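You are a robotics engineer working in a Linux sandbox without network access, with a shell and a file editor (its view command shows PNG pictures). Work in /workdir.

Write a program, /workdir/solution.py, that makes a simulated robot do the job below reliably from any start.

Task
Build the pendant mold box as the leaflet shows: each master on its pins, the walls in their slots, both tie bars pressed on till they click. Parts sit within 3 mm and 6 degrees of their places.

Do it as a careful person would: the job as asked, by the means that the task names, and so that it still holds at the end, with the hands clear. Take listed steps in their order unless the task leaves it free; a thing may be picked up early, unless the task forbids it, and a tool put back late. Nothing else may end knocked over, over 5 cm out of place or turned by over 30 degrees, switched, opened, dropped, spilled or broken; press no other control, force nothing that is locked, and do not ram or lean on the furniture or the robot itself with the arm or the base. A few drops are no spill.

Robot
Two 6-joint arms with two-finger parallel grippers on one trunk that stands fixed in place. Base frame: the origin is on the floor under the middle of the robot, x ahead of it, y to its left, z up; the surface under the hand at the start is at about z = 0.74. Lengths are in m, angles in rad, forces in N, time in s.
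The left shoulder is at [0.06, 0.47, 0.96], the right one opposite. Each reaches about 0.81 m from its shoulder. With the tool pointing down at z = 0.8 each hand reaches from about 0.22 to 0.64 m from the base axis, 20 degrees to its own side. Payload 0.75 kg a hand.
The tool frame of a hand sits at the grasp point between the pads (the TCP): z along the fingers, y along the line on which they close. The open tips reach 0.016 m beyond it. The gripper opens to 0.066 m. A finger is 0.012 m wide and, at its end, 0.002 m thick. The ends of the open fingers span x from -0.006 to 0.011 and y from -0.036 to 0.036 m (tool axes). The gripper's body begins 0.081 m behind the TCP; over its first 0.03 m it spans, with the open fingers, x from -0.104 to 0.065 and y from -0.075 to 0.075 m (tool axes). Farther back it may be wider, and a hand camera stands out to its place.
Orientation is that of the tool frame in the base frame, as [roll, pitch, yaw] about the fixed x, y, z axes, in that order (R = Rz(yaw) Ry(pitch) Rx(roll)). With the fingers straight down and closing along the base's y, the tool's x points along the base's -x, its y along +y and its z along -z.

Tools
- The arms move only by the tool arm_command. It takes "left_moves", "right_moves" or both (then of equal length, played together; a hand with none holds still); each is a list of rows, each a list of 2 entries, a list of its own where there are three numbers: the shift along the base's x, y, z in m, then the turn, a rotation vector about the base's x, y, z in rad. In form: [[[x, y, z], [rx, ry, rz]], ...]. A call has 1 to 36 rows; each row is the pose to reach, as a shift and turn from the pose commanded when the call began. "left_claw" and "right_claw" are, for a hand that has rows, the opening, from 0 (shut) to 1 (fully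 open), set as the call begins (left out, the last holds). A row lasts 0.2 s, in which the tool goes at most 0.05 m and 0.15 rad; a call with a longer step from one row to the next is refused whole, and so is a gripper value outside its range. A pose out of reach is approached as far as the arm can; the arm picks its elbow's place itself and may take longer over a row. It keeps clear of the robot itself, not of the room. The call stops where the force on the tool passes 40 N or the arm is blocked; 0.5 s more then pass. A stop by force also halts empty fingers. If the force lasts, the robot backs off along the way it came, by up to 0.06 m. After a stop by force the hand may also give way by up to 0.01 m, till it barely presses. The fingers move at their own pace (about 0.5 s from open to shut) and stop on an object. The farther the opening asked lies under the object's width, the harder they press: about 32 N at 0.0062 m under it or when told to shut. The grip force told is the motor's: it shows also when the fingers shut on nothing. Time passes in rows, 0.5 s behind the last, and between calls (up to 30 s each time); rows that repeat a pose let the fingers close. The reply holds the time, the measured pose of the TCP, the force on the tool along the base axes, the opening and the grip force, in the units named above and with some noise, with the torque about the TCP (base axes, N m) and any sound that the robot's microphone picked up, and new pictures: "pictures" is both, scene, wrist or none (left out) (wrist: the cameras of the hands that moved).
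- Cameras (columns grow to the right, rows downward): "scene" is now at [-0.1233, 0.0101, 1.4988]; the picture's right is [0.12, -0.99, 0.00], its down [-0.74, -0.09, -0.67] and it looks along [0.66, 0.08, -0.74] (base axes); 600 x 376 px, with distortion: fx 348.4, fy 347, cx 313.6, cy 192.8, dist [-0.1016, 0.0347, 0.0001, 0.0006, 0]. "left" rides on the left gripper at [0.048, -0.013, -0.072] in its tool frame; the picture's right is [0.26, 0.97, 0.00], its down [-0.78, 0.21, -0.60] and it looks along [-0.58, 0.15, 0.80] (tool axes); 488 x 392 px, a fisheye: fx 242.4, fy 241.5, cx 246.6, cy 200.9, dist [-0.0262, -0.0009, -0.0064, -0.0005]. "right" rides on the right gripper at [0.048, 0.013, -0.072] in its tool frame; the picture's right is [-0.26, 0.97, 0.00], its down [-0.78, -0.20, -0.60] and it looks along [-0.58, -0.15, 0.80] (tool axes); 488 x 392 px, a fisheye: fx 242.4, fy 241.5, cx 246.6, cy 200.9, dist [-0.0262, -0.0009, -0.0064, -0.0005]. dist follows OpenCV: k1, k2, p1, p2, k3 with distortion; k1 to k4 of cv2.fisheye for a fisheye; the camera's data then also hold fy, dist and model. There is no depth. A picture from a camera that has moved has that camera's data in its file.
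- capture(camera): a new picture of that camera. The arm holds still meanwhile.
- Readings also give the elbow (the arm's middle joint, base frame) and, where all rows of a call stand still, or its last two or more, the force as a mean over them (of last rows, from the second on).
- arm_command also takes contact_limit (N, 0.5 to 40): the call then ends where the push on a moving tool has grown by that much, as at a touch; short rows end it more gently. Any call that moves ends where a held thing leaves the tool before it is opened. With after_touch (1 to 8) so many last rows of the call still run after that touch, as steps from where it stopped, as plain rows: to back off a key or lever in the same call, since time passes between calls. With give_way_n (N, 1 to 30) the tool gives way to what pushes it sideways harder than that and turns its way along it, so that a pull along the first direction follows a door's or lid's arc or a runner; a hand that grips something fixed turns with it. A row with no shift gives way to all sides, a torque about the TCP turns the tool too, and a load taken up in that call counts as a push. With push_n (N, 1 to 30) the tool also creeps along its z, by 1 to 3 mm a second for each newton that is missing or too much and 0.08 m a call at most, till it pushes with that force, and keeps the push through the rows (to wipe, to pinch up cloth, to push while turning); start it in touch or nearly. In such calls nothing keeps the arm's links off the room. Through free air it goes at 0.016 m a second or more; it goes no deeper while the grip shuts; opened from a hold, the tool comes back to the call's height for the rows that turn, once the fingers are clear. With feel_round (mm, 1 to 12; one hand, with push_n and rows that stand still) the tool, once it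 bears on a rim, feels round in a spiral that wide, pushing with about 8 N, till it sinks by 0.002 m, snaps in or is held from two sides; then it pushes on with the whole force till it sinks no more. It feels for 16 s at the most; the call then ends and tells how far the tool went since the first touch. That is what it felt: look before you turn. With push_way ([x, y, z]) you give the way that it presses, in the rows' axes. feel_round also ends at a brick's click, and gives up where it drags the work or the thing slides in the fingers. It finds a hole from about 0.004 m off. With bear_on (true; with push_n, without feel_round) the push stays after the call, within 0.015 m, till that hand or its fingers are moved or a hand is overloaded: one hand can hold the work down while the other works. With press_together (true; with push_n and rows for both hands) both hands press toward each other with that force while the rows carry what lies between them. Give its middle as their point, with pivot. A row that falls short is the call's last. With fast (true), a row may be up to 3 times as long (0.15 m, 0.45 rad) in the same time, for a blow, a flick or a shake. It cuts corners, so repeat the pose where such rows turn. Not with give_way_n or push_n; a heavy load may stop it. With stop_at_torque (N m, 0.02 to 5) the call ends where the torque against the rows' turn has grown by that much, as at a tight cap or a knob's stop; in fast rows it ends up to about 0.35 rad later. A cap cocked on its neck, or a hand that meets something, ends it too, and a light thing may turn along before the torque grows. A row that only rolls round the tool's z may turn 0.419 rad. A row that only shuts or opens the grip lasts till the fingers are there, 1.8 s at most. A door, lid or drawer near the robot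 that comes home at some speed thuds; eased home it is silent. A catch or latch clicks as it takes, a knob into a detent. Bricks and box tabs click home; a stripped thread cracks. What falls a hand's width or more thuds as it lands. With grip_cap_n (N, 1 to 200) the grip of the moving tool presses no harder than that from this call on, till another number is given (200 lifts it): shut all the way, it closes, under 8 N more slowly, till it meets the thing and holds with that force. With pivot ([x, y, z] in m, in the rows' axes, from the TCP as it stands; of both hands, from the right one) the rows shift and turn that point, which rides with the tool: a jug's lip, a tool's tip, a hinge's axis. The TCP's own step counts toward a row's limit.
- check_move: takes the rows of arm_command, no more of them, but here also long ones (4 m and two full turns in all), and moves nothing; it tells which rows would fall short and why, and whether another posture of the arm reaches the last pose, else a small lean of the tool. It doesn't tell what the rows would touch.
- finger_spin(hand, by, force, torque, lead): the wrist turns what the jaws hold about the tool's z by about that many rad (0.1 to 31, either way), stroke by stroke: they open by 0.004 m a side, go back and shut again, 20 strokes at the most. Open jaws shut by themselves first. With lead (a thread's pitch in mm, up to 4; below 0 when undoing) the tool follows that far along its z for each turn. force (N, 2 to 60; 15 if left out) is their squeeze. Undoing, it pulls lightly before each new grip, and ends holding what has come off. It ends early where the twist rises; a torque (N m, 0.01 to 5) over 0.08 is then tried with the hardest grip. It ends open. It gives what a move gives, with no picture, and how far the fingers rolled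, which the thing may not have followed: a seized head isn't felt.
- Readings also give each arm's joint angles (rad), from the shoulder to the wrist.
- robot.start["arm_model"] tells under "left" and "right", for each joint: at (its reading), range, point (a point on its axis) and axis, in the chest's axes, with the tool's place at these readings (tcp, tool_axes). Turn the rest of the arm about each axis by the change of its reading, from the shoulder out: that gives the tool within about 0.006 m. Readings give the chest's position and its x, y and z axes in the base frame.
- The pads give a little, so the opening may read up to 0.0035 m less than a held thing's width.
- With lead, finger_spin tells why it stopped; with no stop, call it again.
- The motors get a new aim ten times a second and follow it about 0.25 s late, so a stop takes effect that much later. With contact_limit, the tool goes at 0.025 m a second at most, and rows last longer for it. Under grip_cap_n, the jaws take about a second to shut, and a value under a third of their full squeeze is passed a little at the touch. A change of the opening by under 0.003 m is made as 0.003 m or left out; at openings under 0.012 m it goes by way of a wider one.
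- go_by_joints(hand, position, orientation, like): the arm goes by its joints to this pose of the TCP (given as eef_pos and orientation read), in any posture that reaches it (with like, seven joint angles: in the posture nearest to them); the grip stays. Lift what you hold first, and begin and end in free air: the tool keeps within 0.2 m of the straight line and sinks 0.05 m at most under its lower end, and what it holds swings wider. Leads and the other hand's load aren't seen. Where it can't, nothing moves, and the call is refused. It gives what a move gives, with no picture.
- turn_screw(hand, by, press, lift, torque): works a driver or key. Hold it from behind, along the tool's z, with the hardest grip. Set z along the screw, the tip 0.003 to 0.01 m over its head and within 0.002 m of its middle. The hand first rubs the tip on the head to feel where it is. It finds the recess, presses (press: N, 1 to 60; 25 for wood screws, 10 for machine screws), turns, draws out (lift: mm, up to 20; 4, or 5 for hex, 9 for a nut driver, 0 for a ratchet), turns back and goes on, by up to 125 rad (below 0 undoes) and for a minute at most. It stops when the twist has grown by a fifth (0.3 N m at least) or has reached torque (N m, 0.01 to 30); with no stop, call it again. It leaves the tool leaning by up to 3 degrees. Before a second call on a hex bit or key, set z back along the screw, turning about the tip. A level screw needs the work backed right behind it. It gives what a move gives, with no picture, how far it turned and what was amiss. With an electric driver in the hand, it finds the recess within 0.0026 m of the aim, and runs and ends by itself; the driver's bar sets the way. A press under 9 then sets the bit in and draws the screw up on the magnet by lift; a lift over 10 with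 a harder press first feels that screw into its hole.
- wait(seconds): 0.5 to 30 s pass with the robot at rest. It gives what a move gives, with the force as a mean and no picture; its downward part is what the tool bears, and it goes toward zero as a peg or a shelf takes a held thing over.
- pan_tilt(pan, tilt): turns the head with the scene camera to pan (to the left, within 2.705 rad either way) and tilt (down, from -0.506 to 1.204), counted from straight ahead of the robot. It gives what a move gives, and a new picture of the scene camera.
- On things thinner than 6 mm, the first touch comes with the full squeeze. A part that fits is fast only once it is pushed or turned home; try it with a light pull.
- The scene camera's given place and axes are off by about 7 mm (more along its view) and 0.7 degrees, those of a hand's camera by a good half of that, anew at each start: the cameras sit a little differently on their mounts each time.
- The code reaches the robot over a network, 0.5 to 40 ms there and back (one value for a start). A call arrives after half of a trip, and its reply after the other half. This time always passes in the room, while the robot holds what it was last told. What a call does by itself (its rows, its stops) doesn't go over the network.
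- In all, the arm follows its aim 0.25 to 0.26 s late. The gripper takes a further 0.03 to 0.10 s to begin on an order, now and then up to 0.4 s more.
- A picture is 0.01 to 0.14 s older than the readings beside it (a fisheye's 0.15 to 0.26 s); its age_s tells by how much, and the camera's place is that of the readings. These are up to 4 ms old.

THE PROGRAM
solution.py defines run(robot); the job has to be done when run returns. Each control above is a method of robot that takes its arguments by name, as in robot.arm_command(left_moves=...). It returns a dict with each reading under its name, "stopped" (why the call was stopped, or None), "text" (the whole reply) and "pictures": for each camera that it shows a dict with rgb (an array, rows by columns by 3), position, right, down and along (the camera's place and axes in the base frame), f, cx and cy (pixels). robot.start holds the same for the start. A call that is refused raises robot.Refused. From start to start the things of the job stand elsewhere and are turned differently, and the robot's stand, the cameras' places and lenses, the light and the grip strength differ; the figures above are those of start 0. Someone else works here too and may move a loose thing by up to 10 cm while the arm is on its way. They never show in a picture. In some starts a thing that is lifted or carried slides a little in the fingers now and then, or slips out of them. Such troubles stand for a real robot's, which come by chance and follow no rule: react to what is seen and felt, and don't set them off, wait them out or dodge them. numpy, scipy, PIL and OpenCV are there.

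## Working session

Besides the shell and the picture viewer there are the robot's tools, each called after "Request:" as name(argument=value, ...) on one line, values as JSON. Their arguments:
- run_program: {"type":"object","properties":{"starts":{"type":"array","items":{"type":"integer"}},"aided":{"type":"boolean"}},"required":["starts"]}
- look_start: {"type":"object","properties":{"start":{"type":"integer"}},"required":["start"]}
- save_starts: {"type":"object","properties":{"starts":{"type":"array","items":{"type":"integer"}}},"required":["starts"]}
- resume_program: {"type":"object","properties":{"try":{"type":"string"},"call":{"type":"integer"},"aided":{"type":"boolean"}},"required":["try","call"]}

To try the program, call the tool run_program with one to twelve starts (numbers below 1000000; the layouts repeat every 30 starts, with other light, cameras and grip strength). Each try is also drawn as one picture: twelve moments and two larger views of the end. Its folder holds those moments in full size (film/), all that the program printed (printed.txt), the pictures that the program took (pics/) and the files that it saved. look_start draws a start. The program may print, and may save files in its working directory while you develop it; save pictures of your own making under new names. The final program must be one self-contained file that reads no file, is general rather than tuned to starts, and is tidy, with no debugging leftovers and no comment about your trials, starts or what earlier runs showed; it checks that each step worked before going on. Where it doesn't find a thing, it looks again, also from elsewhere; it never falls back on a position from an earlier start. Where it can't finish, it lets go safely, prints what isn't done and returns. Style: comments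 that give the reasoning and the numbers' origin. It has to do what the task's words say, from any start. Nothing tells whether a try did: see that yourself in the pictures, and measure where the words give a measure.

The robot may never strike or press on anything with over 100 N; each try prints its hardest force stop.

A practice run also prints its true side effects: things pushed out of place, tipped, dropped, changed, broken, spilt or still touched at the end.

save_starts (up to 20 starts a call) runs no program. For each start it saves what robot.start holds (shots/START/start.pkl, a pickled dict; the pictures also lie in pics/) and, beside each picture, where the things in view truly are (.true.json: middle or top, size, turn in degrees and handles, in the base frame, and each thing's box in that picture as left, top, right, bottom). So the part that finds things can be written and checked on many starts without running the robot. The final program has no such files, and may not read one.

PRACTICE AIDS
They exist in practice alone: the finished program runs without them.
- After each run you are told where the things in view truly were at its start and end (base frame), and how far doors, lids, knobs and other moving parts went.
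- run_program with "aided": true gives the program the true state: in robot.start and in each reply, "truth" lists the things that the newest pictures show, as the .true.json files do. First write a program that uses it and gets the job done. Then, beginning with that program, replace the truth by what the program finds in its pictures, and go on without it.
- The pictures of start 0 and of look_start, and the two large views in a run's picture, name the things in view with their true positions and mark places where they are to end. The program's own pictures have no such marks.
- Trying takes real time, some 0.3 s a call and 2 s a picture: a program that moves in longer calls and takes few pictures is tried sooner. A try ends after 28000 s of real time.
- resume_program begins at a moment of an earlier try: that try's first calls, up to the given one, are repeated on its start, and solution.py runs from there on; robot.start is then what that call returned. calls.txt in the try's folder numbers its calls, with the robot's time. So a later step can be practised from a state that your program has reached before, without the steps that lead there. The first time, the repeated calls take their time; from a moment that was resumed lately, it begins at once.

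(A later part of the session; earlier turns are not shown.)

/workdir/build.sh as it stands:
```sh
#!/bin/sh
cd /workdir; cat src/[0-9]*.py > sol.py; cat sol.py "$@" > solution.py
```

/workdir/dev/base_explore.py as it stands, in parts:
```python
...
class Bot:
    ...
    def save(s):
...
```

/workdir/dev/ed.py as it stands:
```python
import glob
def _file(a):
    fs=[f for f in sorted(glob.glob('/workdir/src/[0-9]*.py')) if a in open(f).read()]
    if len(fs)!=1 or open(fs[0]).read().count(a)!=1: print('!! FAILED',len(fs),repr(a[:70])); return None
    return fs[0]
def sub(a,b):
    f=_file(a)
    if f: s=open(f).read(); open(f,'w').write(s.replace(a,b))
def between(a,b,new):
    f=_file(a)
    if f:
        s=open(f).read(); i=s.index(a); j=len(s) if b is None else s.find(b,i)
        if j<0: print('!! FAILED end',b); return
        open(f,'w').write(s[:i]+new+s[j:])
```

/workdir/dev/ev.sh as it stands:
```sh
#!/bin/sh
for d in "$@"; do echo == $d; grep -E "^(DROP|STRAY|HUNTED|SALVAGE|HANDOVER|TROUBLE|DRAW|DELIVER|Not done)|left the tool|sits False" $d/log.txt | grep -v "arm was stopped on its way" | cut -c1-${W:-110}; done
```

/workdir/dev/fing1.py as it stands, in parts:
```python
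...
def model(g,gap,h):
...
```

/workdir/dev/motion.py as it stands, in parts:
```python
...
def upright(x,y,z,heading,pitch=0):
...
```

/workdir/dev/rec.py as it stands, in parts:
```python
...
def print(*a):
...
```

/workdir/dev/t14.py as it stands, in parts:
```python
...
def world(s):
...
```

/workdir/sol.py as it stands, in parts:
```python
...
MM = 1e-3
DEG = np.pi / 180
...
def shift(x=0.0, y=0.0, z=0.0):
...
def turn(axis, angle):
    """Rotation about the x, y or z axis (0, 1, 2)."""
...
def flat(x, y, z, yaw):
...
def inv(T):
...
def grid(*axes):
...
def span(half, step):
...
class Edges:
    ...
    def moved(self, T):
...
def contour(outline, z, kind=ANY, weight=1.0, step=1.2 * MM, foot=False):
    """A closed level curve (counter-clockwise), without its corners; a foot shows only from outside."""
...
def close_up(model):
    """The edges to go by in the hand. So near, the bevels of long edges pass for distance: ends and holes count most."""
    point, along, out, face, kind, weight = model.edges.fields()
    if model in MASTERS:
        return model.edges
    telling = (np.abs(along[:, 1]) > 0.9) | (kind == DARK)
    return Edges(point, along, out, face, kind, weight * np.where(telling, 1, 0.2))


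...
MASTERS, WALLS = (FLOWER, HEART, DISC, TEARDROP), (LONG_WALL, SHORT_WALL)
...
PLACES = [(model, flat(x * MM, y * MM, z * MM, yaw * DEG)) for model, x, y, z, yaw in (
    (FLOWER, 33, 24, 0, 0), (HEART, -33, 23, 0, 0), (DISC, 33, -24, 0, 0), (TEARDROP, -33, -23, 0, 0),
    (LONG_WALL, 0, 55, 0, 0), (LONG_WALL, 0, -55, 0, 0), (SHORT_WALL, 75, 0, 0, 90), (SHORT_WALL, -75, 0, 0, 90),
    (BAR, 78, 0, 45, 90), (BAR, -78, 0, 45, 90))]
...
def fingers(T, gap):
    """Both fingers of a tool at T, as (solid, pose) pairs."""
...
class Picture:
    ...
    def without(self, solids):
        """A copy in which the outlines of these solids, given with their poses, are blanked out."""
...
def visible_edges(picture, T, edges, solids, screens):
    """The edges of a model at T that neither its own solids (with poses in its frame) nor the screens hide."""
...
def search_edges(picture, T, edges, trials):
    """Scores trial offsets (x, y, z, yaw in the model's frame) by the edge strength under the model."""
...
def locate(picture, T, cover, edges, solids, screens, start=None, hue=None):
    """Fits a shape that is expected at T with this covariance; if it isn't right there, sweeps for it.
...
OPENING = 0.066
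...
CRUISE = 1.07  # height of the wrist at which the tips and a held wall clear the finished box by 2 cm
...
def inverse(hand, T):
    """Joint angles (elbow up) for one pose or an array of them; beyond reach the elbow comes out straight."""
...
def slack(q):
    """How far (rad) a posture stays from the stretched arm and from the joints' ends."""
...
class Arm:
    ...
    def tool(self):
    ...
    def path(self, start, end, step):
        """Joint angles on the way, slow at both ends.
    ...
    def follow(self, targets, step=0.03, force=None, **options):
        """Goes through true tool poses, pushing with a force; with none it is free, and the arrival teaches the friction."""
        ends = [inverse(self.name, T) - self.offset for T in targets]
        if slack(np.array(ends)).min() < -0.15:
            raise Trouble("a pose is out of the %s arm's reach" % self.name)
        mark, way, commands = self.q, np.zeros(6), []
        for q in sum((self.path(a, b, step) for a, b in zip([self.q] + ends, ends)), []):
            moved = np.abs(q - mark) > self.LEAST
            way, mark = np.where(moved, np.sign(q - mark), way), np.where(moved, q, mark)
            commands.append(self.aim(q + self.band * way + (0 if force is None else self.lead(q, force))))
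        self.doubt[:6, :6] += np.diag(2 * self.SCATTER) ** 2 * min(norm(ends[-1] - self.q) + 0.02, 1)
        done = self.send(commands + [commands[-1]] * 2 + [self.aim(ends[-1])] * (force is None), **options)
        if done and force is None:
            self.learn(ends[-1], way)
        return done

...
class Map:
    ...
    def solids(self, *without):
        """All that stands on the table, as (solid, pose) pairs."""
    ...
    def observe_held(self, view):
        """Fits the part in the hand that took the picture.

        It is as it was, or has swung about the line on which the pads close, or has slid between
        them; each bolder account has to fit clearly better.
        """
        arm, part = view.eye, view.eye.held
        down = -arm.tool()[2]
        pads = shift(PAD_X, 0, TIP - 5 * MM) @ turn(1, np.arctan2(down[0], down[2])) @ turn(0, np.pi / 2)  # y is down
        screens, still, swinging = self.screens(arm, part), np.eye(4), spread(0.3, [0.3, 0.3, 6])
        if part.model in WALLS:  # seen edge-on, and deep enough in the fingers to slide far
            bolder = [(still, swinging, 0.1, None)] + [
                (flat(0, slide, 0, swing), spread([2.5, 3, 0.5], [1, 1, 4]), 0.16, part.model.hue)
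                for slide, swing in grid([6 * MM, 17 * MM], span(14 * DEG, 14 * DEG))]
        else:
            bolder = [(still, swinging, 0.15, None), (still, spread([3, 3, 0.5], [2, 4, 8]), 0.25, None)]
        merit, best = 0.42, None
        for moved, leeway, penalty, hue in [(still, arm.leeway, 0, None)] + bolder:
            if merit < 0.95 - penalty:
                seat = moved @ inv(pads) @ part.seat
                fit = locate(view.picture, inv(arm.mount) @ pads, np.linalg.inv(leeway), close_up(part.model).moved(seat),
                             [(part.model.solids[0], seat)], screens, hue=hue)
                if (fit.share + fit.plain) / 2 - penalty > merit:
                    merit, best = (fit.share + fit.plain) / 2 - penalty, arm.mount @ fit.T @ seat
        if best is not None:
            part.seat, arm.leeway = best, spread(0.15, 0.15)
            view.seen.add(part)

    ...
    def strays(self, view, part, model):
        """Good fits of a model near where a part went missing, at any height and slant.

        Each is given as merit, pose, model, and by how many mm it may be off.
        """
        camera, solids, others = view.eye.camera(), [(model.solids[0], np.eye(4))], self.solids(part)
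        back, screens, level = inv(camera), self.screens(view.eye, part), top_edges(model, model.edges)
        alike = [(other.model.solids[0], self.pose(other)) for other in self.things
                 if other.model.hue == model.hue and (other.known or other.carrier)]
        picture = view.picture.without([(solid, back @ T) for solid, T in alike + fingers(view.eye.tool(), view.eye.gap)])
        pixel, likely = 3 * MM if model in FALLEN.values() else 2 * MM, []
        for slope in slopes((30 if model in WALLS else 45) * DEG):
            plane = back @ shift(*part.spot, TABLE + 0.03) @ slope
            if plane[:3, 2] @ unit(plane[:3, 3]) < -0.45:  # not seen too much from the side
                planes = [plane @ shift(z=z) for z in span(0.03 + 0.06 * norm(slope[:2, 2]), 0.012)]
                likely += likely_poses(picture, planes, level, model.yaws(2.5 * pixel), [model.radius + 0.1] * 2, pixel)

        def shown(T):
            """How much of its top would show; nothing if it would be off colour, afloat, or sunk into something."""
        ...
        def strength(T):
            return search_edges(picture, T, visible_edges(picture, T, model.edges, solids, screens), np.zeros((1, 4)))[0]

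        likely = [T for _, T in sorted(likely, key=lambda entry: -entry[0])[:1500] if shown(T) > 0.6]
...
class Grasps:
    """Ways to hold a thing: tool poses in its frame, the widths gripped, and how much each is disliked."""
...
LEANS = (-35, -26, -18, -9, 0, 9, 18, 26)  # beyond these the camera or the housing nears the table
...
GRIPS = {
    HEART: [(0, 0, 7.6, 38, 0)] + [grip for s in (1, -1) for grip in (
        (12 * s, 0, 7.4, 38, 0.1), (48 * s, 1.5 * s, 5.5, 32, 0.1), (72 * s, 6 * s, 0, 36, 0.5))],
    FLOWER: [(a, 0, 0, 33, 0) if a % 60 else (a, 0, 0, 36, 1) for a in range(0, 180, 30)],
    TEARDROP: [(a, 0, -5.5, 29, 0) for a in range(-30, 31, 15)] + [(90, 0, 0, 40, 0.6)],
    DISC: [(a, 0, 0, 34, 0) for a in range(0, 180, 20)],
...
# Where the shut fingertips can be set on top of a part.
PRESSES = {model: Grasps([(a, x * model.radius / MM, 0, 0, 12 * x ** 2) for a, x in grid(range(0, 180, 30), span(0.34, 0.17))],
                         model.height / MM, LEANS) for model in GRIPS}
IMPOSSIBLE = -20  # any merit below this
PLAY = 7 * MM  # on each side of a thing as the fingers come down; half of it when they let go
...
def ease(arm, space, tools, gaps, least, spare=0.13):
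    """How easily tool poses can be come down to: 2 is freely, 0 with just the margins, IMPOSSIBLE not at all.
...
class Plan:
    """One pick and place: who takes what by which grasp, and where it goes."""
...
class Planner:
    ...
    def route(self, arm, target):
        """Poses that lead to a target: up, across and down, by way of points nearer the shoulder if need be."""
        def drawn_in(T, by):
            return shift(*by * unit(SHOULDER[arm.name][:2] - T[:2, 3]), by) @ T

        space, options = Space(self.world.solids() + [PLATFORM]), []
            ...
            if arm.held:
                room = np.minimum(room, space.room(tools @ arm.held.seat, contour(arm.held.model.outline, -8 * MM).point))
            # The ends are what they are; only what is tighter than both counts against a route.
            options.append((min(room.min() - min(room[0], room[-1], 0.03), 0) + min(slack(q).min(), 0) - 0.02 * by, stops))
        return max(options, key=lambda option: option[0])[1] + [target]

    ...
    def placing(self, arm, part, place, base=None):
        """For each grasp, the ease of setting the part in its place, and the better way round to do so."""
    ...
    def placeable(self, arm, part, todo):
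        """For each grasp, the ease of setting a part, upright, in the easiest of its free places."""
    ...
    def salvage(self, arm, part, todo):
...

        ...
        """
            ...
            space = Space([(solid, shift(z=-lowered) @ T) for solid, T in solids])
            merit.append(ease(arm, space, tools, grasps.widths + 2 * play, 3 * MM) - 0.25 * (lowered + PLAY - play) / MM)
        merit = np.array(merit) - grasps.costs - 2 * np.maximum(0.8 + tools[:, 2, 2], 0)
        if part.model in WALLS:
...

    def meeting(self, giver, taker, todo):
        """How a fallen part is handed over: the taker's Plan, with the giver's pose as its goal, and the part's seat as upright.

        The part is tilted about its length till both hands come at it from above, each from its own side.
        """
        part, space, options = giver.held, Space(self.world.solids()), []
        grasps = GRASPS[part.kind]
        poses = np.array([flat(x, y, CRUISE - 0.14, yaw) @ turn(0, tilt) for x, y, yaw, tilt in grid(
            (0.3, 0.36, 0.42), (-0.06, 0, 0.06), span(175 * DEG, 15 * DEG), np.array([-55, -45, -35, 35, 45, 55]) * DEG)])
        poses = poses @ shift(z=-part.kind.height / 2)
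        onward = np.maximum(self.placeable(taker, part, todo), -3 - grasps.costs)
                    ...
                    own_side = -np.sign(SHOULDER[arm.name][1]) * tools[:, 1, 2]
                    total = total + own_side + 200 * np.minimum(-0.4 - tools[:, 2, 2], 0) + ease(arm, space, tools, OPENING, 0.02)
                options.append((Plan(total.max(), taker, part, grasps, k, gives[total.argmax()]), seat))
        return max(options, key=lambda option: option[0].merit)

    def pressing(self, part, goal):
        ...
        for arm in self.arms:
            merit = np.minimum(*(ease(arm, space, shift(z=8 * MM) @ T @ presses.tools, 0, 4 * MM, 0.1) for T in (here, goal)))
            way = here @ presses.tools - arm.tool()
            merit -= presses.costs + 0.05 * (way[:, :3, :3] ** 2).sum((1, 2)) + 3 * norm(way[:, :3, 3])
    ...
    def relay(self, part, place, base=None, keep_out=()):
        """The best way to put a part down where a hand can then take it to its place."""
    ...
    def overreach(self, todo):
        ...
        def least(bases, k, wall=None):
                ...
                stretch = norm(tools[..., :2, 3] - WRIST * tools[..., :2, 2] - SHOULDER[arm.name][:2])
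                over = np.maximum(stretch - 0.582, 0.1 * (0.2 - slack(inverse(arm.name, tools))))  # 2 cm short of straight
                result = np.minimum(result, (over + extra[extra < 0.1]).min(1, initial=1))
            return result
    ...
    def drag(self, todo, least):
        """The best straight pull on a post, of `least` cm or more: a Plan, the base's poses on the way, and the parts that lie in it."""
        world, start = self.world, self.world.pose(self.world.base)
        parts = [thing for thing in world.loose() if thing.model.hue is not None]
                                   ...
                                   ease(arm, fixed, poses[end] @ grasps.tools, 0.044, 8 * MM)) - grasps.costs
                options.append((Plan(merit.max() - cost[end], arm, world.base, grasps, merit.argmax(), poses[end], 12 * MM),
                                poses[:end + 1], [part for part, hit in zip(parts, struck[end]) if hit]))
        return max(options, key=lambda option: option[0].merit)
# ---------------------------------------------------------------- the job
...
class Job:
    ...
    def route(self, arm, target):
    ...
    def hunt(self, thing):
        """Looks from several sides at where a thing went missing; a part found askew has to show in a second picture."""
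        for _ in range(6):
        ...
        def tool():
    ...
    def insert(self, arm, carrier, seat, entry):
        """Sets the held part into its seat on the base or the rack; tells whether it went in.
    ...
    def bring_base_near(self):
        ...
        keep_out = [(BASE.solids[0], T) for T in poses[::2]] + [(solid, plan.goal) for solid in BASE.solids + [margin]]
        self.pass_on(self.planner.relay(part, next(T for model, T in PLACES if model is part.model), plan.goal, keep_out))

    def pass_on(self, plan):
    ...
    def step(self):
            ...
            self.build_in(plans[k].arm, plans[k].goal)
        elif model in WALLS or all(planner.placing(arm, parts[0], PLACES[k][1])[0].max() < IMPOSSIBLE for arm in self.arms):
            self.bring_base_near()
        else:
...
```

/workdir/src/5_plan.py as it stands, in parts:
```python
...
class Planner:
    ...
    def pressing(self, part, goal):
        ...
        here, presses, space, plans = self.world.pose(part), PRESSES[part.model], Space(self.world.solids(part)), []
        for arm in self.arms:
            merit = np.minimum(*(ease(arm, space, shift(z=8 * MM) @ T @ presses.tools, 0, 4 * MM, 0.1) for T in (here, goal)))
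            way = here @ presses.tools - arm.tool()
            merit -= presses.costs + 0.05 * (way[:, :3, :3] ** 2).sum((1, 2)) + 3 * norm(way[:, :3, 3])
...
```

```bash
cd /workdir && python - <<'E'
import sys; sys.path.insert(0,'dev')
from ed import *
sub('''    """The edges to go by in the hand. So near, the bevels of long edges pass for distance: ends and holes count most."""''',
'''    """The edges to go by in the hand. So near, long edges' bevels pass for distance: ends and holes count most."""''')
sub('''        """Goes through true tool poses, pushing with a force; with none it is free, and the arrival teaches the friction."""''',
'''        """Goes through true tool poses, pushing with a force; with none, the free arrival teaches the friction."""''')
sub('''                fit = locate(view.picture, inv(arm.mount) @ pads, np.linalg.inv(leeway), close_up(part.model).moved(seat),
                             [(part.model.solids[0], seat)], screens, hue=hue)''',
'''                fit = locate(view.picture, inv(arm.mount) @ pads, np.linalg.inv(leeway),
                             close_up(part.model).moved(seat), [(part.model.solids[0], seat)], screens, hue=hue)''')
sub('''        picture = view.picture.without([(solid, back @ T) for solid, T in alike + fingers(view.eye.tool(), view.eye.gap)])
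''','''        misleading = alike + fingers(view.eye.tool(), view.eye.gap)
        picture = view.picture.without([(solid, back @ T) for solid, T in misleading])
''')
sub('''            return search_edges(picture, T, visible_edges(picture, T, model.edges, solids, screens), np.zeros((1, 4)))[0]
''','''            edges = visible_edges(picture, T, model.edges, solids, screens)
            return search_edges(picture, T, edges, np.zeros((1, 4)))[0]
''')
sub('''PRESSES = {model: Grasps([(a, x * model.radius / MM, 0, 0, 12 * x ** 2) for a, x in grid(range(0, 180, 30), span(0.34, 0.17))],
                         model.height / MM, LEANS) for model in GRIPS}''',
'''PRESSES = {model: Grasps([(a, x * model.radius / MM, 0, 0, 12 * x ** 2) for a in range(0, 180, 30)
                          for x in span(0.34, 0.17)], model.height / MM, LEANS) for model in GRIPS}''')
sub('''                room = np.minimum(room, space.room(tools @ arm.held.seat, contour(arm.held.model.outline, -8 * MM).point))
            # The ends are what they are; only what is tighter than both counts against a route.
            options.append((min(room.min() - min(room[0], room[-1], 0.03), 0) + min(slack(q).min(), 0) - 0.02 * by, stops))
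''','''                underside = contour(arm.held.model.outline, -8 * MM).point
                room = np.minimum(room, space.room(tools @ arm.held.seat, underside))
            # The ends are what they are; only what is tighter than both counts against a route.
            tighter = min(room.min() - min(room[0], room[-1], 0.03), 0)
            options.append((tighter + min(slack(q).min(), 0) - 0.02 * by, stops))
''')
sub('''            merit.append(ease(arm, space, tools, grasps.widths + 2 * play, 3 * MM) - 0.25 * (lowered + PLAY - play) / MM)
''','''            risk = 0.25 * (lowered + PLAY - play) / MM
            merit.append(ease(arm, space, tools, grasps.widths + 2 * play, 3 * MM) - risk)
''')
sub('''        """How a fallen part is handed over: the taker's Plan, with the giver's pose as its goal, and the part's seat as upright.

        The part is tilted about its length till both hands come at it from above, each from its own side.
''','''        """How to hand a fallen part over: the taker's Plan, whose goal is the giver's pose, and the seat as upright.

        The part is tilted about its length till both hands come at it from above, each from its own side.
''')
sub('''        poses = np.array([flat(x, y, CRUISE - 0.14, yaw) @ turn(0, tilt) for x, y, yaw, tilt in grid(
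            (0.3, 0.36, 0.42), (-0.06, 0, 0.06), span(175 * DEG, 15 * DEG), np.array([-55, -45, -35, 35, 45, 55]) * DEG)])
''','''        poses = np.array([flat(x, y, CRUISE - 0.14, yaw * DEG) @ turn(0, tilt * DEG) for x, y, yaw, tilt in grid(
            (0.3, 0.36, 0.42), (-0.06, 0, 0.06), span(175, 15), (-55, -45, -35, 35, 45, 55))])
''')
sub('''                    total = total + own_side + 200 * np.minimum(-0.4 - tools[:, 2, 2], 0) + ease(arm, space, tools, OPENING, 0.02)
''','''                    too_level = 200 * np.maximum(0.4 + tools[:, 2, 2], 0)
                    total = total + own_side - too_level + ease(arm, space, tools, OPENING, 0.02)
''')
sub('''            merit = np.minimum(*(ease(arm, space, shift(z=8 * MM) @ T @ presses.tools, 0, 4 * MM, 0.1) for T in (here, goal)))
''','''            merit = ease(arm, space, shift(z=8 * MM) @ np.array([[here], [goal]]) @ presses.tools, 0, 4 * MM, 0.1).min(0)
''')
sub('''                over = np.maximum(stretch - 0.582, 0.1 * (0.2 - slack(inverse(arm.name, tools))))  # 2 cm short of straight
''','''                # At 0.582 m the arm is 2 cm short of straight.
                over = np.maximum(stretch - 0.582, 0.1 * (0.2 - slack(inverse(arm.name, tools))))
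''')
sub('''        """The best straight pull on a post, of `least` cm or more: a Plan, the base's poses on the way, and the parts that lie in it."""
''','''        """The best straight pull on a post, of `least` cm or more.

        Gives a Plan, the base's poses on the way, and the parts that lie in that way.
        """
''')
sub('''                options.append((Plan(merit.max() - cost[end], arm, world.base, grasps, merit.argmax(), poses[end], 12 * MM),
                                poses[:end + 1], [part for part, hit in zip(parts, struck[end]) if hit]))
''','''                plan = Plan(merit.max() - cost[end], arm, world.base, grasps, merit.argmax(), poses[end], 12 * MM)
                options.append((plan, poses[:end + 1], [part for part, hit in zip(parts, struck[end]) if hit]))
''')
sub('''        """Looks from several sides at where a thing went missing; a part found askew has to show in a second picture."""''',
'''        """Looks from several sides at where a thing went missing; a find askew has to show in a second picture."""''')
sub('''        self.pass_on(self.planner.relay(part, next(T for model, T in PLACES if model is part.model), plan.goal, keep_out))
''','''        self.pass_on(self.planner.relay(part, dict(PLACES)[part.model], plan.goal, keep_out))
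''')
sub('''        elif model in WALLS or all(planner.placing(arm, parts[0], PLACES[k][1])[0].max() < IMPOSSIBLE for arm in self.arms):
''','''        elif model in WALLS or all(planner.placeable(arm, parts[0], [k]).max() < IMPOSSIBLE for arm in self.arms):
''')
E
./build.sh dev/rec.py; python -c "import sol"; awk 'length>120{print FILENAME":"FNR":"length}' src/*.py; for f in src/*.py; do tail -c 3 $f | od -c | head -1; done; grep -n -B3 "^# -----" sol.py | grep -v "^[0-9]*-$" | head -40
```

```text
src/5_plan.py:313:121
0000000  \n  \n  \n
0000000  \n  \n  \n
0000000  \n  \n  \n
0000000   l   t  \n
0000000  \n  \n  \n
0000000  \n  \n  \n
0000000   t   )  \n
0000000   )   )  \n
26-    """A step did not work out; the caller looks again and retries."""
29:# ---------------------------------------------------------------- poses
--
118-    return flat(x, y, z, heading) @ DOWN @ turn(1, pitch) @ turn(0, roll)
121:# ---------------------------------------------------------------- shapes
--
242-    return np.vstack([np.c_[radius * np.cos(t), radius * np.sin(t) + radius - length / 2], [0, length / 2]]) * MM
245:# ---------------------------------------------------------------- the things of the job
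--
377-BASE = base_model()
380:# ---------------------------------------------------------------- the hand
--
420-    return [(solid, T @ side @ shift(y=gap / 2)) for side in (np.eye(4), MIRROR) for solid in FINGER]
423:# ---------------------------------------------------------------- pictures and edge fitting
--
700-        for way in np.linspace(0, 2 * np.pi, int(2 * np.pi * np.sin(tilt) / step) + 1, endpoint=False):
701-            result.append(turn(2, way) @ turn(1, tilt) @ turn(2, -way))
702-    return result
703:# ---------------------------------------------------------------- arm kinematics and motion
--
920-        self.send([self.command] * 4, **self.claw(gap))
923:# ---------------------------------------------------------------- the map of the table
--
1230-        return view
1233:# ---------------------------------------------------------------- choosing grasps, spots and paths
--
1687-                plan = Plan(merit.max() - cost[end], arm, world.base, grasps, merit.argmax(), poses[end], 12 * MM)
1688-                options.append((plan, poses[:end + 1], [part for part, hit in zip(parts, struck[end]) if hit]))
1689-        return max(options, key=lambda option: option[0].merit)
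1690:# ---------------------------------------------------------------- the job
```

```bash
cd /workdir && printf '\n\n' >> src/2_vision.py && printf '\n\n' >> src/5_plan.py && python - <<'E'
import sys; sys.path.insert(0,'dev')
from ed import *
sub('''        for arm in self.arms:
            merit = ease(arm, space, shift(z=8 * MM) @ np.array([[here], [goal]]) @ presses.tools, 0, 4 * MM, 0.1).min(0)
''','''        tools = shift(z=8 * MM) @ np.array([[here], [goal]]) @ presses.tools
        for arm in self.arms:
            merit = ease(arm, space, tools, 0, 4 * MM, 0.1).min(0)
''')
E
./build.sh dev/rec.py; python -c "import sol"; rm -rf src_026; cp -r src src_026
```

```text
(no output)
```

Request:
run_program(starts=[212,213,215,218,219,220,223,227,228,229,235,238])

```text
start 212: the program ran to its end; ended at 788 s after 425 calls; force stops 0; side effects: none; picture: runs/027_start212/film.png
truly, at the start (base frame, m): mold box base middle [0.56, 0.074, 0.776], turned 124.0 degrees; heart master middle [0.316, -0.055, 0.746], turned -86.0 degrees; flower master middle [0.292, -0.256, 0.746], turned -107.0 degrees; teardrop master middle [0.343, 0.142, 0.746], turned -54.0 degrees; disc master middle [0.582, -0.093, 0.746], turned 144.0 degrees; long mold wall middle [0.462, 0.291, 0.77], turned -73.0 degrees; short mold wall middle [0.51, 0.305, 0.77], turned -73.0 degrees; long mold wall middle [0.558, 0.32, 0.77], turned -73.0 degrees; short mold wall middle [0.606, 0.334, 0.77], turned -73.0 degrees; tie bar middle [0.468, -0.168, 0.747], turned -8.0 degrees; tie bar middle [0.64, -0.209, 0.747], turned 6.0 degrees; wall rack middle [0.534, 0.312, 0.749], turned -73.0 degrees
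truly, at the end (base frame, m): mold box base middle [0.371, 0.103, 0.776], turned 125.0 degrees; heart master middle [0.371, 0.063, 0.762], turned 125.0 degrees; flower master middle [0.332, 0.116, 0.762], turned 125.0 degrees; teardrop master middle [0.408, 0.089, 0.762], turned 125.0 degrees; disc master middle [0.372, 0.144, 0.762], turned 125.0 degrees; long mold wall middle [0.326, 0.071, 0.778], turned 125.0 degrees; long mold wall middle [0.416, 0.134, 0.778], turned 125.0 degrees; short mold wall middle [0.414, 0.041, 0.778], turned -145.0 degrees; tie bar middle [0.415, 0.039, 0.808], turned -55.0 degrees; tie bar middle [0.326, 0.167, 0.808], turned 125.0 degrees; wall rack middle [0.531, 0.312, 0.749], turned -73.0 degrees
END placed 10 latched 2 calls 425 looks 110 real 941s cpu 117s

start 213: the program ran to its end; ended at 792 s after 430 calls; force stops 0; side effects: none; picture: runs/027_start213/film.png
truly, at the start (base frame, m): mold box base middle [0.48, -0.036, 0.776], turned -151.0 degrees; heart master middle [0.307, 0.026, 0.746], turned -141.0 degrees; flower master middle [0.376, -0.283, 0.746], turned 31.0 degrees; teardrop master middle [0.249, -0.182, 0.746], turned 89.0 degrees; disc master middle [0.309, -0.283, 0.746], turned 122.0 degrees; long mold wall middle [0.374, 0.201, 0.77], turned -114.0 degrees; short mold wall middle [0.42, 0.181, 0.77], turned -114.0 degrees; long mold wall middle [0.465, 0.16, 0.77], turned -114.0 degrees; short mold wall middle [0.511, 0.14, 0.77], turned -114.0 degrees; tie bar middle [0.622, -0.289, 0.747], turned 133.0 degrees; tie bar middle [0.455, -0.261, 0.747], turned -21.0 degrees; wall rack middle [0.442, 0.17, 0.749], turned -114.0 degrees
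truly, at the end (base frame, m): mold box base middle [0.336, -0.012, 0.776], turned 166.0 degrees; heart master middle [0.363, -0.042, 0.762], turned 166.0 degrees; flower master middle [0.299, -0.027, 0.762], turned -14.0 degrees; teardrop master middle [0.374, 0.003, 0.762], turned 165.0 degrees; disc master middle [0.31, 0.02, 0.762], turned -14.0 degrees; long mold wall middle [0.323, -0.066, 0.778], turned 166.0 degrees; short mold wall middle [0.409, -0.03, 0.778], turned 76.0 degrees; long mold wall middle [0.349, 0.041, 0.778], turned 166.0 degrees; short mold wall middle [0.264, 0.006, 0.778], turned -104.0 degrees; tie bar middle [0.412, -0.031, 0.808], turned 166.0 degrees; tie bar middle [0.261, 0.007, 0.808], turned -14.0 degrees; wall rack middle [0.436, 0.174, 0.749], turned -114.0 degrees
END placed 10 latched 2 calls 430 looks 115 real 1016s cpu 153s

start 215: the program ran to its end; ended at 886 s after 435 calls; force stops 0; side effects: none; picture: runs/027_start215/film.png
truly, at the start (base frame, m): mold box base middle [0.468, -0.007, 0.776], turned -69.0 degrees; heart master middle [0.277, 0.046, 0.746], turned -103.0 degrees; flower master middle [0.289, -0.036, 0.745], turned 64.0 degrees; teardrop master middle [0.22, -0.297, 0.746], turned -135.0 degrees; disc master middle [0.221, -0.026, 0.746], turned 131.0 degrees; long mold wall middle [0.23, 0.219, 0.77], turned -103.0 degrees; short mold wall middle [0.279, 0.208, 0.77], turned -103.0 degrees; long mold wall middle [0.328, 0.197, 0.77], turned -103.0 degrees; short mold wall middle [0.377, 0.186, 0.77], turned -103.0 degrees; tie bar middle [0.329, -0.239, 0.747], turned 40.0 degrees; tie bar middle [0.501, -0.242, 0.747], turned -54.0 degrees; wall rack middle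 [0.303, 0.202, 0.749], turned -103.0 degrees
truly, at the end (base frame, m): mold box base middle [0.517, 0.15, 0.776], turned -74.0 degrees; heart master middle [0.53, 0.188, 0.762], turned -74.0 degrees; flower master middle [0.549, 0.124, 0.762], turned 106.0 degrees; teardrop master middle [0.486, 0.175, 0.762], turned -74.0 degrees; disc master middle [0.503, 0.111, 0.762], turned -74.0 degrees; long mold wall middle [0.464, 0.135, 0.778], turned -74.0 degrees; short mold wall middle [0.497, 0.222, 0.778], turned 16.0 degrees; long mold wall middle [0.569, 0.165, 0.778], turned 106.0 degrees; short mold wall middle [0.538, 0.077, 0.778], turned -164.0 degrees; tie bar middle [0.538, 0.075, 0.808], turned 106.0 degrees; tie bar middle [0.495, 0.225, 0.808], turned 106.0 degrees; wall rack middle [0.301, 0.204, 0.749], turned -103.0 degrees
END placed 10 latched 2 calls 435 looks 113 real 976s cpu 130s

start 218: the program ran to its end; ended at 865 s after 446 calls; force stops 0; side effects: none; picture: runs/027_start218/film.png
truly, at the start (base frame, m): mold box base middle [0.544, 0.034, 0.776], turned -78.0 degrees; heart master middle [0.391, -0.067, 0.746], turned -124.0 degrees; flower master middle [0.274, -0.259, 0.746], turned 45.0 degrees; teardrop master middle [0.273, -0.052, 0.746], turned 3.0 degrees; disc master middle [0.601, -0.108, 0.746], turned -179.0 degrees; long mold wall middle [0.272, 0.286, 0.77], turned -108.0 degrees; short mold wall middle [0.319, 0.271, 0.77], turned -108.0 degrees; long mold wall middle [0.367, 0.255, 0.77], turned -108.0 degrees; short mold wall middle [0.414, 0.24, 0.77], turned -108.0 degrees; tie bar middle [0.389, 0.043, 0.747], turned -27.0 degrees; tie bar middle [0.467, -0.239, 0.747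], turned 66.0 degrees; wall rack middle [0.343, 0.263, 0.749], turned -108.0 degrees
truly, at the end (base frame, m): mold box base middle [0.52, 0.121, 0.776], turned -90.0 degrees; heart master middle [0.543, 0.154, 0.762], turned -90.0 degrees; flower master middle [0.545, 0.088, 0.762], turned 90.0 degrees; teardrop master middle [0.497, 0.154, 0.762], turned -89.0 degrees; disc master middle [0.497, 0.088, 0.762], turned 91.0 degrees; long mold wall middle [0.466, 0.121, 0.778], turned 90.0 degrees; short mold wall middle [0.521, 0.047, 0.778], turned -180.0 degrees; long mold wall middle [0.575, 0.121, 0.778], turned 90.0 degrees; short mold wall middle [0.52, 0.196, 0.778], turned -180.0 degrees; tie bar middle [0.52, 0.199, 0.808], turned -90.0 degrees; tie bar middle [0.521, 0.043, 0.808], turned 91.0 degrees; wall rack middle [0.341, 0.264, 0.749], turned -108.0 degrees
END placed 10 latched 2 calls 446 looks 117 real 1021s cpu 139s

start 219: the program ran to its end; ended at 665 s after 363 calls; force stops 0; side effects: none; picture: runs/027_start219/film.png
truly, at the start (base frame, m): mold box base middle [0.387, 0.086, 0.776], turned -166.0 degrees; heart master middle [0.267, -0.055, 0.746], turned -94.0 degrees; flower master middle [0.346, -0.054, 0.745], turned 142.0 degrees; teardrop master middle [0.443, -0.093, 0.746], turned 140.0 degrees; disc master middle [0.341, -0.122, 0.746], turned -146.0 degrees; long mold wall middle [0.33, 0.283, 0.77], turned -62.0 degrees; short mold wall middle [0.374, 0.306, 0.77], turned -62.0 degrees; long mold wall middle [0.418, 0.329, 0.77], turned -62.0 degrees; short mold wall middle [0.463, 0.353, 0.77], turned -62.0 degrees; tie bar middle [0.403, -0.202, 0.747], turned 5.0 degrees; tie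 bar middle [0.515, -0.146, 0.747], turned 170.0 degrees; wall rack middle [0.396, 0.318, 0.749], turned -62.0 degrees; pendant mold box leaflet middle [0.69, -0.004, 0.873], turned -90.0 degrees
truly, at the end (base frame, m): mold box base middle [0.387, 0.086, 0.776], turned -166.0 degrees; heart master middle [0.424, 0.071, 0.762], turned -165.0 degrees; flower master middle [0.361, 0.055, 0.762], turned -166.0 degrees; teardrop master middle [0.414, 0.116, 0.762], turned -167.0 degrees; disc master middle [0.349, 0.101, 0.762], turned -166.0 degrees; long mold wall middle [0.374, 0.139, 0.778], turned -166.0 degrees; short mold wall middle [0.46, 0.103, 0.778], turned 104.0 degrees; long mold wall middle [0.4, 0.032, 0.778], turned -166.0 degrees; short mold wall middle [0.314, 0.068, 0.778], turned 104.0 degrees; tie bar middle [0.463, 0.104, 0.808], turned 14.0 degrees; tie bar middle [0.311, 0.067, 0.808], turned -166.0 degrees; wall rack middle [0.396, 0.318, 0.749], turned -62.0 degrees
END placed 10 latched 2 calls 363 looks 102 real 807s cpu 107s

start 220: the program ran to its end; ended at 829 s after 455 calls; force stops 0; side effects: none; picture: runs/027_start220/film.png
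truly, at the start (base frame, m): mold box base middle [0.469, -0.059, 0.776], turned 33.0 degrees; heart master middle [0.196, -0.318, 0.746], turned -75.0 degrees; flower master middle [0.292, 0.05, 0.745], turned 164.0 degrees; teardrop master middle [0.239, -0.121, 0.746], turned -145.0 degrees; disc master middle [0.23, 0.009, 0.746], turned 162.0 degrees; long mold wall middle [0.244, 0.202, 0.77], turned -108.0 degrees; short mold wall middle [0.291, 0.186, 0.77], turned -108.0 degrees; long mold wall middle [0.339, 0.171, 0.77], turned -108.0 degrees; short mold wall middle [0.386, 0.155, 0.77], turned -108.0 degrees; tie bar middle [0.344, -0.267, 0.747], turned -118.0 degrees; tie bar middle [0.504, -0.253, 0.747], turned -41.0 degrees; wall rack middle [0.315, 0.178, 0.749], turned -108.0 degrees
truly, at the end (base frame, m): mold box base middle [0.473, 0.004, 0.776], turned 34.0 degrees; heart master middle [0.434, 0.004, 0.762], turned 34.0 degrees; flower master middle [0.487, 0.043, 0.762], turned -145.0 degrees; teardrop master middle [0.459, -0.034, 0.762], turned 35.0 degrees; disc master middle [0.514, 0.002, 0.762], turned 34.0 degrees; long mold wall middle [0.443, 0.049, 0.778], turned 34.0 degrees; short mold wall middle [0.411, -0.038, 0.778], turned 125.0 degrees; long mold wall middle [0.504, -0.042, 0.778], turned -146.0 degrees; short mold wall middle [0.536, 0.046, 0.778], turned 125.0 degrees; tie bar middle [0.538, 0.048, 0.808], turned -146.0 degrees; tie bar middle [0.409, -0.04, 0.808], turned 34.0 degrees; wall rack middle [0.314, 0.179, 0.749], turned -108.0 degrees
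END placed 10 latched 2 calls 455 looks 110 real 946s cpu 115s

start 223: the program ran to its end; ended at 824 s after 422 calls; force stops 0; side effects: none; picture: runs/027_start223/film.png
truly, at the start (base frame, m): mold box base middle [0.528, 0.101, 0.776], turned 67.0 degrees; heart master middle [0.294, 0.016, 0.746], turned 103.0 degrees; flower master middle [0.583, -0.146, 0.745], turned 141.0 degrees; teardrop master middle [0.306, -0.089, 0.746], turned 23.0 degrees; disc master middle [0.366, 0.025, 0.746], turned 103.0 degrees; long mold wall middle [0.303, 0.322, 0.77], turned -96.0 degrees; short mold wall middle [0.353, 0.317, 0.77], turned -96.0 degrees; long mold wall middle [0.403, 0.312, 0.77], turned -96.0 degrees; short mold wall middle [0.452, 0.306, 0.77], turned -96.0 degrees; tie bar middle [0.578, -0.074, 0.747], turned 101.0 degrees; tie bar middle [0.374, -0.208, 0.747], turned 104.0 degrees; wall rack middle [0.378, 0.314, 0.749], turned -96.0 degrees
truly, at the end (base frame, m): mold box base middle [0.487, 0.123, 0.776], turned 85.0 degrees; heart master middle [0.462, 0.092, 0.762], turned 85.0 degrees; flower master middle [0.466, 0.158, 0.762], turned -95.0 degrees; teardrop master middle [0.508, 0.088, 0.762], turned 85.0 degrees; disc master middle [0.514, 0.154, 0.762], turned 85.0 degrees; long mold wall middle [0.433, 0.127, 0.778], turned 85.0 degrees; short mold wall middle [0.493, 0.198, 0.778], turned 176.0 degrees; long mold wall middle [0.542, 0.118, 0.778], turned 85.0 degrees; short mold wall middle [0.482, 0.048, 0.778], turned 175.0 degrees; tie bar middle [0.494, 0.201, 0.808], turned -95.0 degrees; tie bar middle [0.481, 0.046, 0.808], turned -95.0 degrees; wall rack middle [0.376, 0.315,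 0.749], turned -96.0 degrees
END placed 10 latched 2 calls 422 looks 118 real 996s cpu 148s

start 227: the program ran to its end; ended at 791 s after 440 calls; force stops 0; side effects: none; picture: runs/027_start227/film.png
truly, at the start (base frame, m): mold box base middle [0.507, 0.021, 0.776], turned -143.0 degrees; heart master middle [0.368, -0.234, 0.746], turned -94.0 degrees; flower master middle [0.569, -0.143, 0.746], turned -85.0 degrees; teardrop master middle [0.64, -0.172, 0.746], turned -44.0 degrees; disc master middle [0.31, -0.217, 0.746], turned 149.0 degrees; long mold wall middle [0.305, 0.204, 0.77], turned -74.0 degrees; short mold wall middle [0.353, 0.218, 0.77], turned -74.0 degrees; long mold wall middle [0.401, 0.231, 0.77], turned -74.0 degrees; short mold wall middle [0.449, 0.245, 0.77], turned -74.0 degrees; tie bar middle [0.266, 0.05, 0.747], turned 148.0 degrees; tie bar middle [0.595, -0.276, 0.747], turned 93.0 degrees; wall rack middle [0.377, 0.224, 0.749], turned -74.0 degrees
truly, at the end (base frame, m): mold box base middle [0.45, 0.073, 0.776], turned -166.0 degrees; heart master middle [0.488, 0.059, 0.762], turned -167.0 degrees; flower master middle [0.423, 0.041, 0.762], turned 14.0 degrees; teardrop master middle [0.477, 0.103, 0.762], turned -166.0 degrees; disc master middle [0.412, 0.089, 0.762], turned 14.0 degrees; long mold wall middle [0.437, 0.126, 0.778], turned -166.0 degrees; short mold wall middle [0.377, 0.055, 0.778], turned -76.0 degrees; long mold wall middle [0.463, 0.019, 0.778], turned -166.0 degrees; short mold wall middle [0.523, 0.09, 0.778], turned 104.0 degrees; tie bar middle [0.374, 0.054, 0.808], turned -166.0 degrees; tie bar middle [0.526, 0.091, 0.808], turned 14.0 degrees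; wall rack middle [0.374, 0.224, 0.749], turned -74.0 degrees
END placed 10 latched 2 calls 440 looks 112 real 976s cpu 130s

start 228: the program ran to its end; ended at 179 s after 31 calls; force stops 0; side effects: none; picture: runs/027_start228/film.png
truly, at the start (base frame, m): mold box base middle [0.469, -0.032, 0.776], turned 90.0 degrees; heart master middle [0.356, -0.312, 0.746], turned -70.0 degrees; flower master middle [0.458, -0.275, 0.746], turned -159.0 degrees; teardrop master middle [0.271, -0.164, 0.746], turned 54.0 degrees; disc master middle [0.311, -0.098, 0.746], turned 77.0 degrees; long mold wall middle [0.289, 0.174, 0.77], turned -103.0 degrees; short mold wall middle [0.337, 0.163, 0.77], turned -103.0 degrees; long mold wall middle [0.386, 0.151, 0.77], turned -103.0 degrees; short mold wall middle [0.434, 0.139, 0.77], turned -103.0 degrees; tie bar middle [0.483, -0.205, 0.747], turned 101.0 degrees; tie bar middle [0.221, -0.281, 0.747], turned 143.0 degrees; wall rack middle [0.362, 0.157, 0.749], turned -103.0 degrees; pendant mold box leaflet middle [0.738, 0.001, 0.873], turned -104.0 degrees
truly, at the end (base frame, m): mold box base middle [0.469, -0.032, 0.776], turned 90.0 degrees; heart master middle [0.356, -0.312, 0.746], turned -70.0 degrees; flower master middle [0.458, -0.275, 0.746], turned -159.0 degrees; teardrop master middle [0.271, -0.164, 0.746], turned 54.0 degrees; disc master middle [0.311, -0.098, 0.746], turned 77.0 degrees; long mold wall middle [0.289, 0.174, 0.77], turned -103.0 degrees; short mold wall middle [0.337, 0.163, 0.77], turned -103.0 degrees; long mold wall middle [0.386, 0.151, 0.77], turned -103.0 degrees; short mold wall middle [0.434, 0.139, 0.77], turned -103.0 degrees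; tie bar middle [0.483, -0.205, 0.747], turned 101.0 degrees; tie bar middle [0.221, -0.281, 0.747], turned 143.0 degrees; wall rack middle [0.362, 0.157, 0.749], turned -103.0 degrees
END placed 0 latched 0 calls 31 looks 5 real 362s cpu 109s

start 229: the program ran to its end; ended at 806 s after 425 calls; force stops 0; side effects: none; picture: runs/027_start229/film.png
truly, at the start (base frame, m): mold box base middle [0.482, -0.061, 0.776], turned 130.0 degrees; heart master middle [0.313, -0.11, 0.746], turned 0.0 degrees; flower master middle [0.262, -0.312, 0.745], turned -154.0 degrees; teardrop master middle [0.483, -0.33, 0.746], turned -17.0 degrees; disc master middle [0.262, -0.017, 0.746], turned -6.0 degrees; long mold wall middle [0.276, 0.156, 0.77], turned -85.0 degrees; short mold wall middle [0.326, 0.16, 0.77], turned -85.0 degrees; long mold wall middle [0.376, 0.164, 0.77], turned -85.0 degrees; short mold wall middle [0.426, 0.168, 0.77], turned -85.0 degrees; tie bar middle [0.337, -0.338, 0.747], turned -174.0 degrees; tie bar middle [0.587, -0.332, 0.747], turned 8.0 degrees; wall rack middle [0.351, 0.162, 0.749], turned -85.0 degrees
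truly, at the end (base frame, m): mold box base middle [0.368, -0.018, 0.776], turned 178.0 degrees; heart master middle [0.4, -0.042, 0.762], turned 178.0 degrees; flower master middle [0.335, -0.04, 0.762], turned 178.0 degrees; teardrop master middle [0.402, 0.005, 0.762], turned 178.0 degrees; disc master middle [0.336, 0.008, 0.762], turned 179.0 degrees; long mold wall middle [0.37, 0.037, 0.778], turned 178.0 degrees; short mold wall middle [0.293, -0.016, 0.778], turned -92.0 degrees; long mold wall middle [0.367, -0.072, 0.778], turned 179.0 degrees; short mold wall middle [0.443, -0.02, 0.778], turned 89.0 degrees; tie bar middle [0.446, -0.02, 0.808], turned -2.0 degrees; tie bar middle [0.29, -0.015, 0.808], turned -2.0 degrees; wall rack middle [0.348, 0.163, 0.749], turned -85.0 degrees
END placed 10 latched 2 calls 425 looks 117 real 1023s cpu 155s

start 235: the program ran to its end; ended at 807 s after 416 calls; force stops 0; side effects: none; picture: runs/027_start235/film.png
truly, at the start (base frame, m): mold box base middle [0.432, -0.042, 0.776], turned 91.0 degrees; heart master middle [0.253, 0.117, 0.746], turned -28.0 degrees; flower master middle [0.274, -0.09, 0.746], turned -12.0 degrees; teardrop master middle [0.247, -0.266, 0.746], turned -1.0 degrees; disc master middle [0.386, -0.319, 0.746], turned -65.0 degrees; long mold wall middle [0.321, 0.215, 0.77], turned -102.0 degrees; short mold wall middle [0.37, 0.204, 0.77], turned -102.0 degrees; long mold wall middle [0.419, 0.194, 0.77], turned -102.0 degrees; short mold wall middle [0.468, 0.184, 0.77], turned -102.0 degrees; tie bar middle [0.559, -0.244, 0.747], turned -139.0 degrees; tie bar middle [0.355, -0.24, 0.747], turned 86.0 degrees; wall rack middle [0.395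, 0.199, 0.749], turned -102.0 degrees
truly, at the end (base frame, m): mold box base middle [0.394, -0.001, 0.776], turned 73.0 degrees; heart master middle [0.362, -0.026, 0.762], turned 75.0 degrees; flower master middle [0.381, 0.037, 0.762], turned -107.0 degrees; teardrop master middle [0.406, -0.04, 0.762], turned 72.0 degrees; disc master middle [0.427, 0.023, 0.762], turned 76.0 degrees; long mold wall middle [0.446, -0.018, 0.778], turned 73.0 degrees; short mold wall middle [0.416, 0.07, 0.778], turned -17.0 degrees; long mold wall middle [0.341, 0.015, 0.778], turned 73.0 degrees; short mold wall middle [0.372, -0.074, 0.778], turned 163.0 degrees; tie bar middle [0.37, -0.076, 0.808], turned -107.0 degrees; tie bar middle [0.417, 0.073, 0.808], turned 73.0 degrees; wall rack middle [0.39, 0.201, 0.749], turned -103.0 degrees
END placed 10 latched 2 calls 416 looks 113 real 985s cpu 142s

start 238: the program ran to its end; ended at 722 s after 414 calls; force stops 0; side effects: none; picture: runs/027_start238/film.png
truly, at the start (base frame, m): mold box base middle [0.565, 0.14, 0.776], turned 89.0 degrees; heart master middle [0.438, 0.059, 0.746], turned 12.0 degrees; flower master middle [0.342, -0.004, 0.746], turned -29.0 degrees; teardrop master middle [0.309, 0.09, 0.746], turned 62.0 degrees; disc master middle [0.533, -0.077, 0.746], turned 40.0 degrees; long mold wall middle [0.311, 0.384, 0.77], turned -103.0 degrees; short mold wall middle [0.359, 0.373, 0.77], turned -103.0 degrees; long mold wall middle [0.408, 0.361, 0.77], turned -103.0 degrees; short mold wall middle [0.457, 0.35, 0.77], turned -103.0 degrees; tie bar middle [0.478, -0.01, 0.747], turned -93.0 degrees; tie bar middle [0.427, 0.187, 0.747], turned -156.0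 degrees; wall rack middle [0.384, 0.367, 0.749], turned -103.0 degrees
truly, at the end (base frame, m): mold box base middle [0.559, 0.158, 0.776], turned 98.0 degrees; heart master middle [0.541, 0.122, 0.762], turned 98.0 degrees; flower master middle [0.531, 0.187, 0.762], turned -82.0 degrees; teardrop master middle [0.586, 0.128, 0.762], turned 98.0 degrees; disc master middle [0.578, 0.194, 0.762], turned 98.0 degrees; long mold wall middle [0.504, 0.15, 0.778], turned 98.0 degrees; short mold wall middle [0.57, 0.083, 0.778], turned -172.0 degrees; long mold wall middle [0.613, 0.165, 0.778], turned 98.0 degrees; short mold wall middle [0.549, 0.232, 0.778], turned -172.0 degrees; tie bar middle [0.57, 0.08, 0.808], turned -82.0 degrees; tie bar middle [0.548, 0.235, 0.808], turned -82.0 degrees; wall rack middle [0.383, 0.367, 0.749], turned -103.0 degrees
END placed 10 latched 2 calls 414 looks 110 real 894s cpu 125s
```

```bash
cd /workdir; dev/ev.sh runs/027_*
```

```text
== runs/027_start212
TROUBLE[35] the base has been moved
   [319] heard: thud / stopped in row 11 (right hand): the held thing left the tool; the commanded pose is now
== runs/027_start213
TROUBLE[346] the tie bar has been moved
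== runs/027_start215
TROUBLE[94] the disc master was not where it was expected
HUNTED L30 disc master [291. -24. 740.] rpy[  0.   0. 129.] False
== runs/027_start218
   [58] heard: thud / stopped in row 9 (right hand): the held thing left the tool; the commanded pose is now t
== runs/027_start219
  sits False long  sh0.50 m0 d[ 0.   0.4 -0.2 -0.3 -0.3 -0.1]
== runs/027_start220
== runs/027_start223
== runs/027_start227
TROUBLE[345] the tie bar has swung in the fingers
DELIVER[346] left tie bar
== runs/027_start228
TROUBLE[13] there is no room to pull the base within reach
TROUBLE[14] there is no room to pull the base within reach
TROUBLE[15] there is no room to pull the base within reach
TROUBLE[16] there is no room to pull the base within reach
TROUBLE[17] there is no room to pull the base within reach
TROUBLE[18] there is no room to pull the base within reach
TROUBLE[19] there is no room to pull the base within reach
TROUBLE[20] there is no room to pull the base within reach
TROUBLE[21] there is no room to pull the base within reach
TROUBLE[22] there is no room to pull the base within reach
TROUBLE[23] there is no room to pull the base within reach
TROUBLE[24] there is no room to pull the base within reach
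TROUBLE[25] there is no room to pull the base within reach
TROUBLE[26] there is no room to pull the base within reach
TROUBLE[27] there is no room to pull the base within reach
TROUBLE[28] there is no room to pull the base within reach
TROUBLE[29] there is no room to pull the base within reach
Not done: the flower master is not in its place; the heart master is not in its place; the disc master is not 
== runs/027_start229
TROUBLE[177] the teardrop master has been moved
== runs/027_start235
   [249] heard: thud / stopped in row 12 (left hand): the held thing left the tool; the commanded pose is now 
STRAY L69 9s short wall [375. 200. 747.] rpy[   1.    1. -103.] 
HUNTED L70 short wall [373. 201. 748.] rpy[   0.    0. -104.] True
SALVAGE[256] left short wall at [0.373 0.201] merit 4.0 lean 0 width 5
DELIVER[266] left short wall
== runs/027_start238
```

```bash
cd /workdir && head -12 runs/027_start228/log.txt | cut -c1-200; python - <<'E'
from PIL import Image
a=Image.open('/workdir/runs/027_start212/film.png');print(a.size)
b=Image.open('/workdir/runs/026_start22/film.png')
w,h=a.size
im=Image.new('RGB',(w,2*int(h*.4)))
im.paste(a.crop((0,h-int(h*.4),w,h)),(0,0));im.paste(b.crop((0,h-int(h*.4),w,h)),(0,int(h*.4)));im.thumbnail((1400,1400));im.save('/tmp/m.png')
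E
```

```text
SURVEY[0] ['leaflet', 'base', 'rack', 'flower master']
  L1[4] s 10.0s seen:ba,le,ra | found leafl sh0.98 m1 d[ 0.5 -4.5  2.1 -0.2  0.6 -0.7] | found base sh0.89 m2 d[-0.  -0.3 -2.5  0.7  0.4  0. ] | found rack sh0.85 m7 d[ -0.3   0.3 -14.3   1.2  -0.3   
  L2[6] l 3.5s seen:di,ra | found disc  sh1.00 m2 d[-1.7 -0.3 -3.5  2.8  1.4 -0.4]
  L3[8] l 15.3s seen:fl | LOST base sh0.97 m34 d[-1.5 -3.7  5.6  3.6  0.5 -0.1] | found flowe sh0.91 m1 d[ 0.9  0.3  3.9  1.7  1.2 -0.1]
  L4[11] r 5.9s seen:di,he,te,ti,ti | found teard sh1.00 m2 d[-0.1  0.  -8.8 -0.2  0.4 -0. ] | found tie b sh0.96 m7 d[ 0.9 -0.7 -4.7  2.3 -0.9  0.1] | found tie b sh0.87 m2 d[-0.3 -3.4 -4.6 -0.9 -0.1
  L5[13] r 9.8s seen:ba,fl,he,ti | found base sh0.78 m1 d[-2.7 -0.7 -1.  -0.6 -0.2 -0.2]
TROUBLE[13] there is no room to pull the base within reach
TROUBLE[14] there is no room to pull the base within reach
TROUBLE[15] there is no room to pull the base within reach
TROUBLE[16] there is no room to pull the base within reach
TROUBLE[17] there is no room to pull the base within reach
TROUBLE[18] there is no room to pull the base within reach
(1280, 1000)
```

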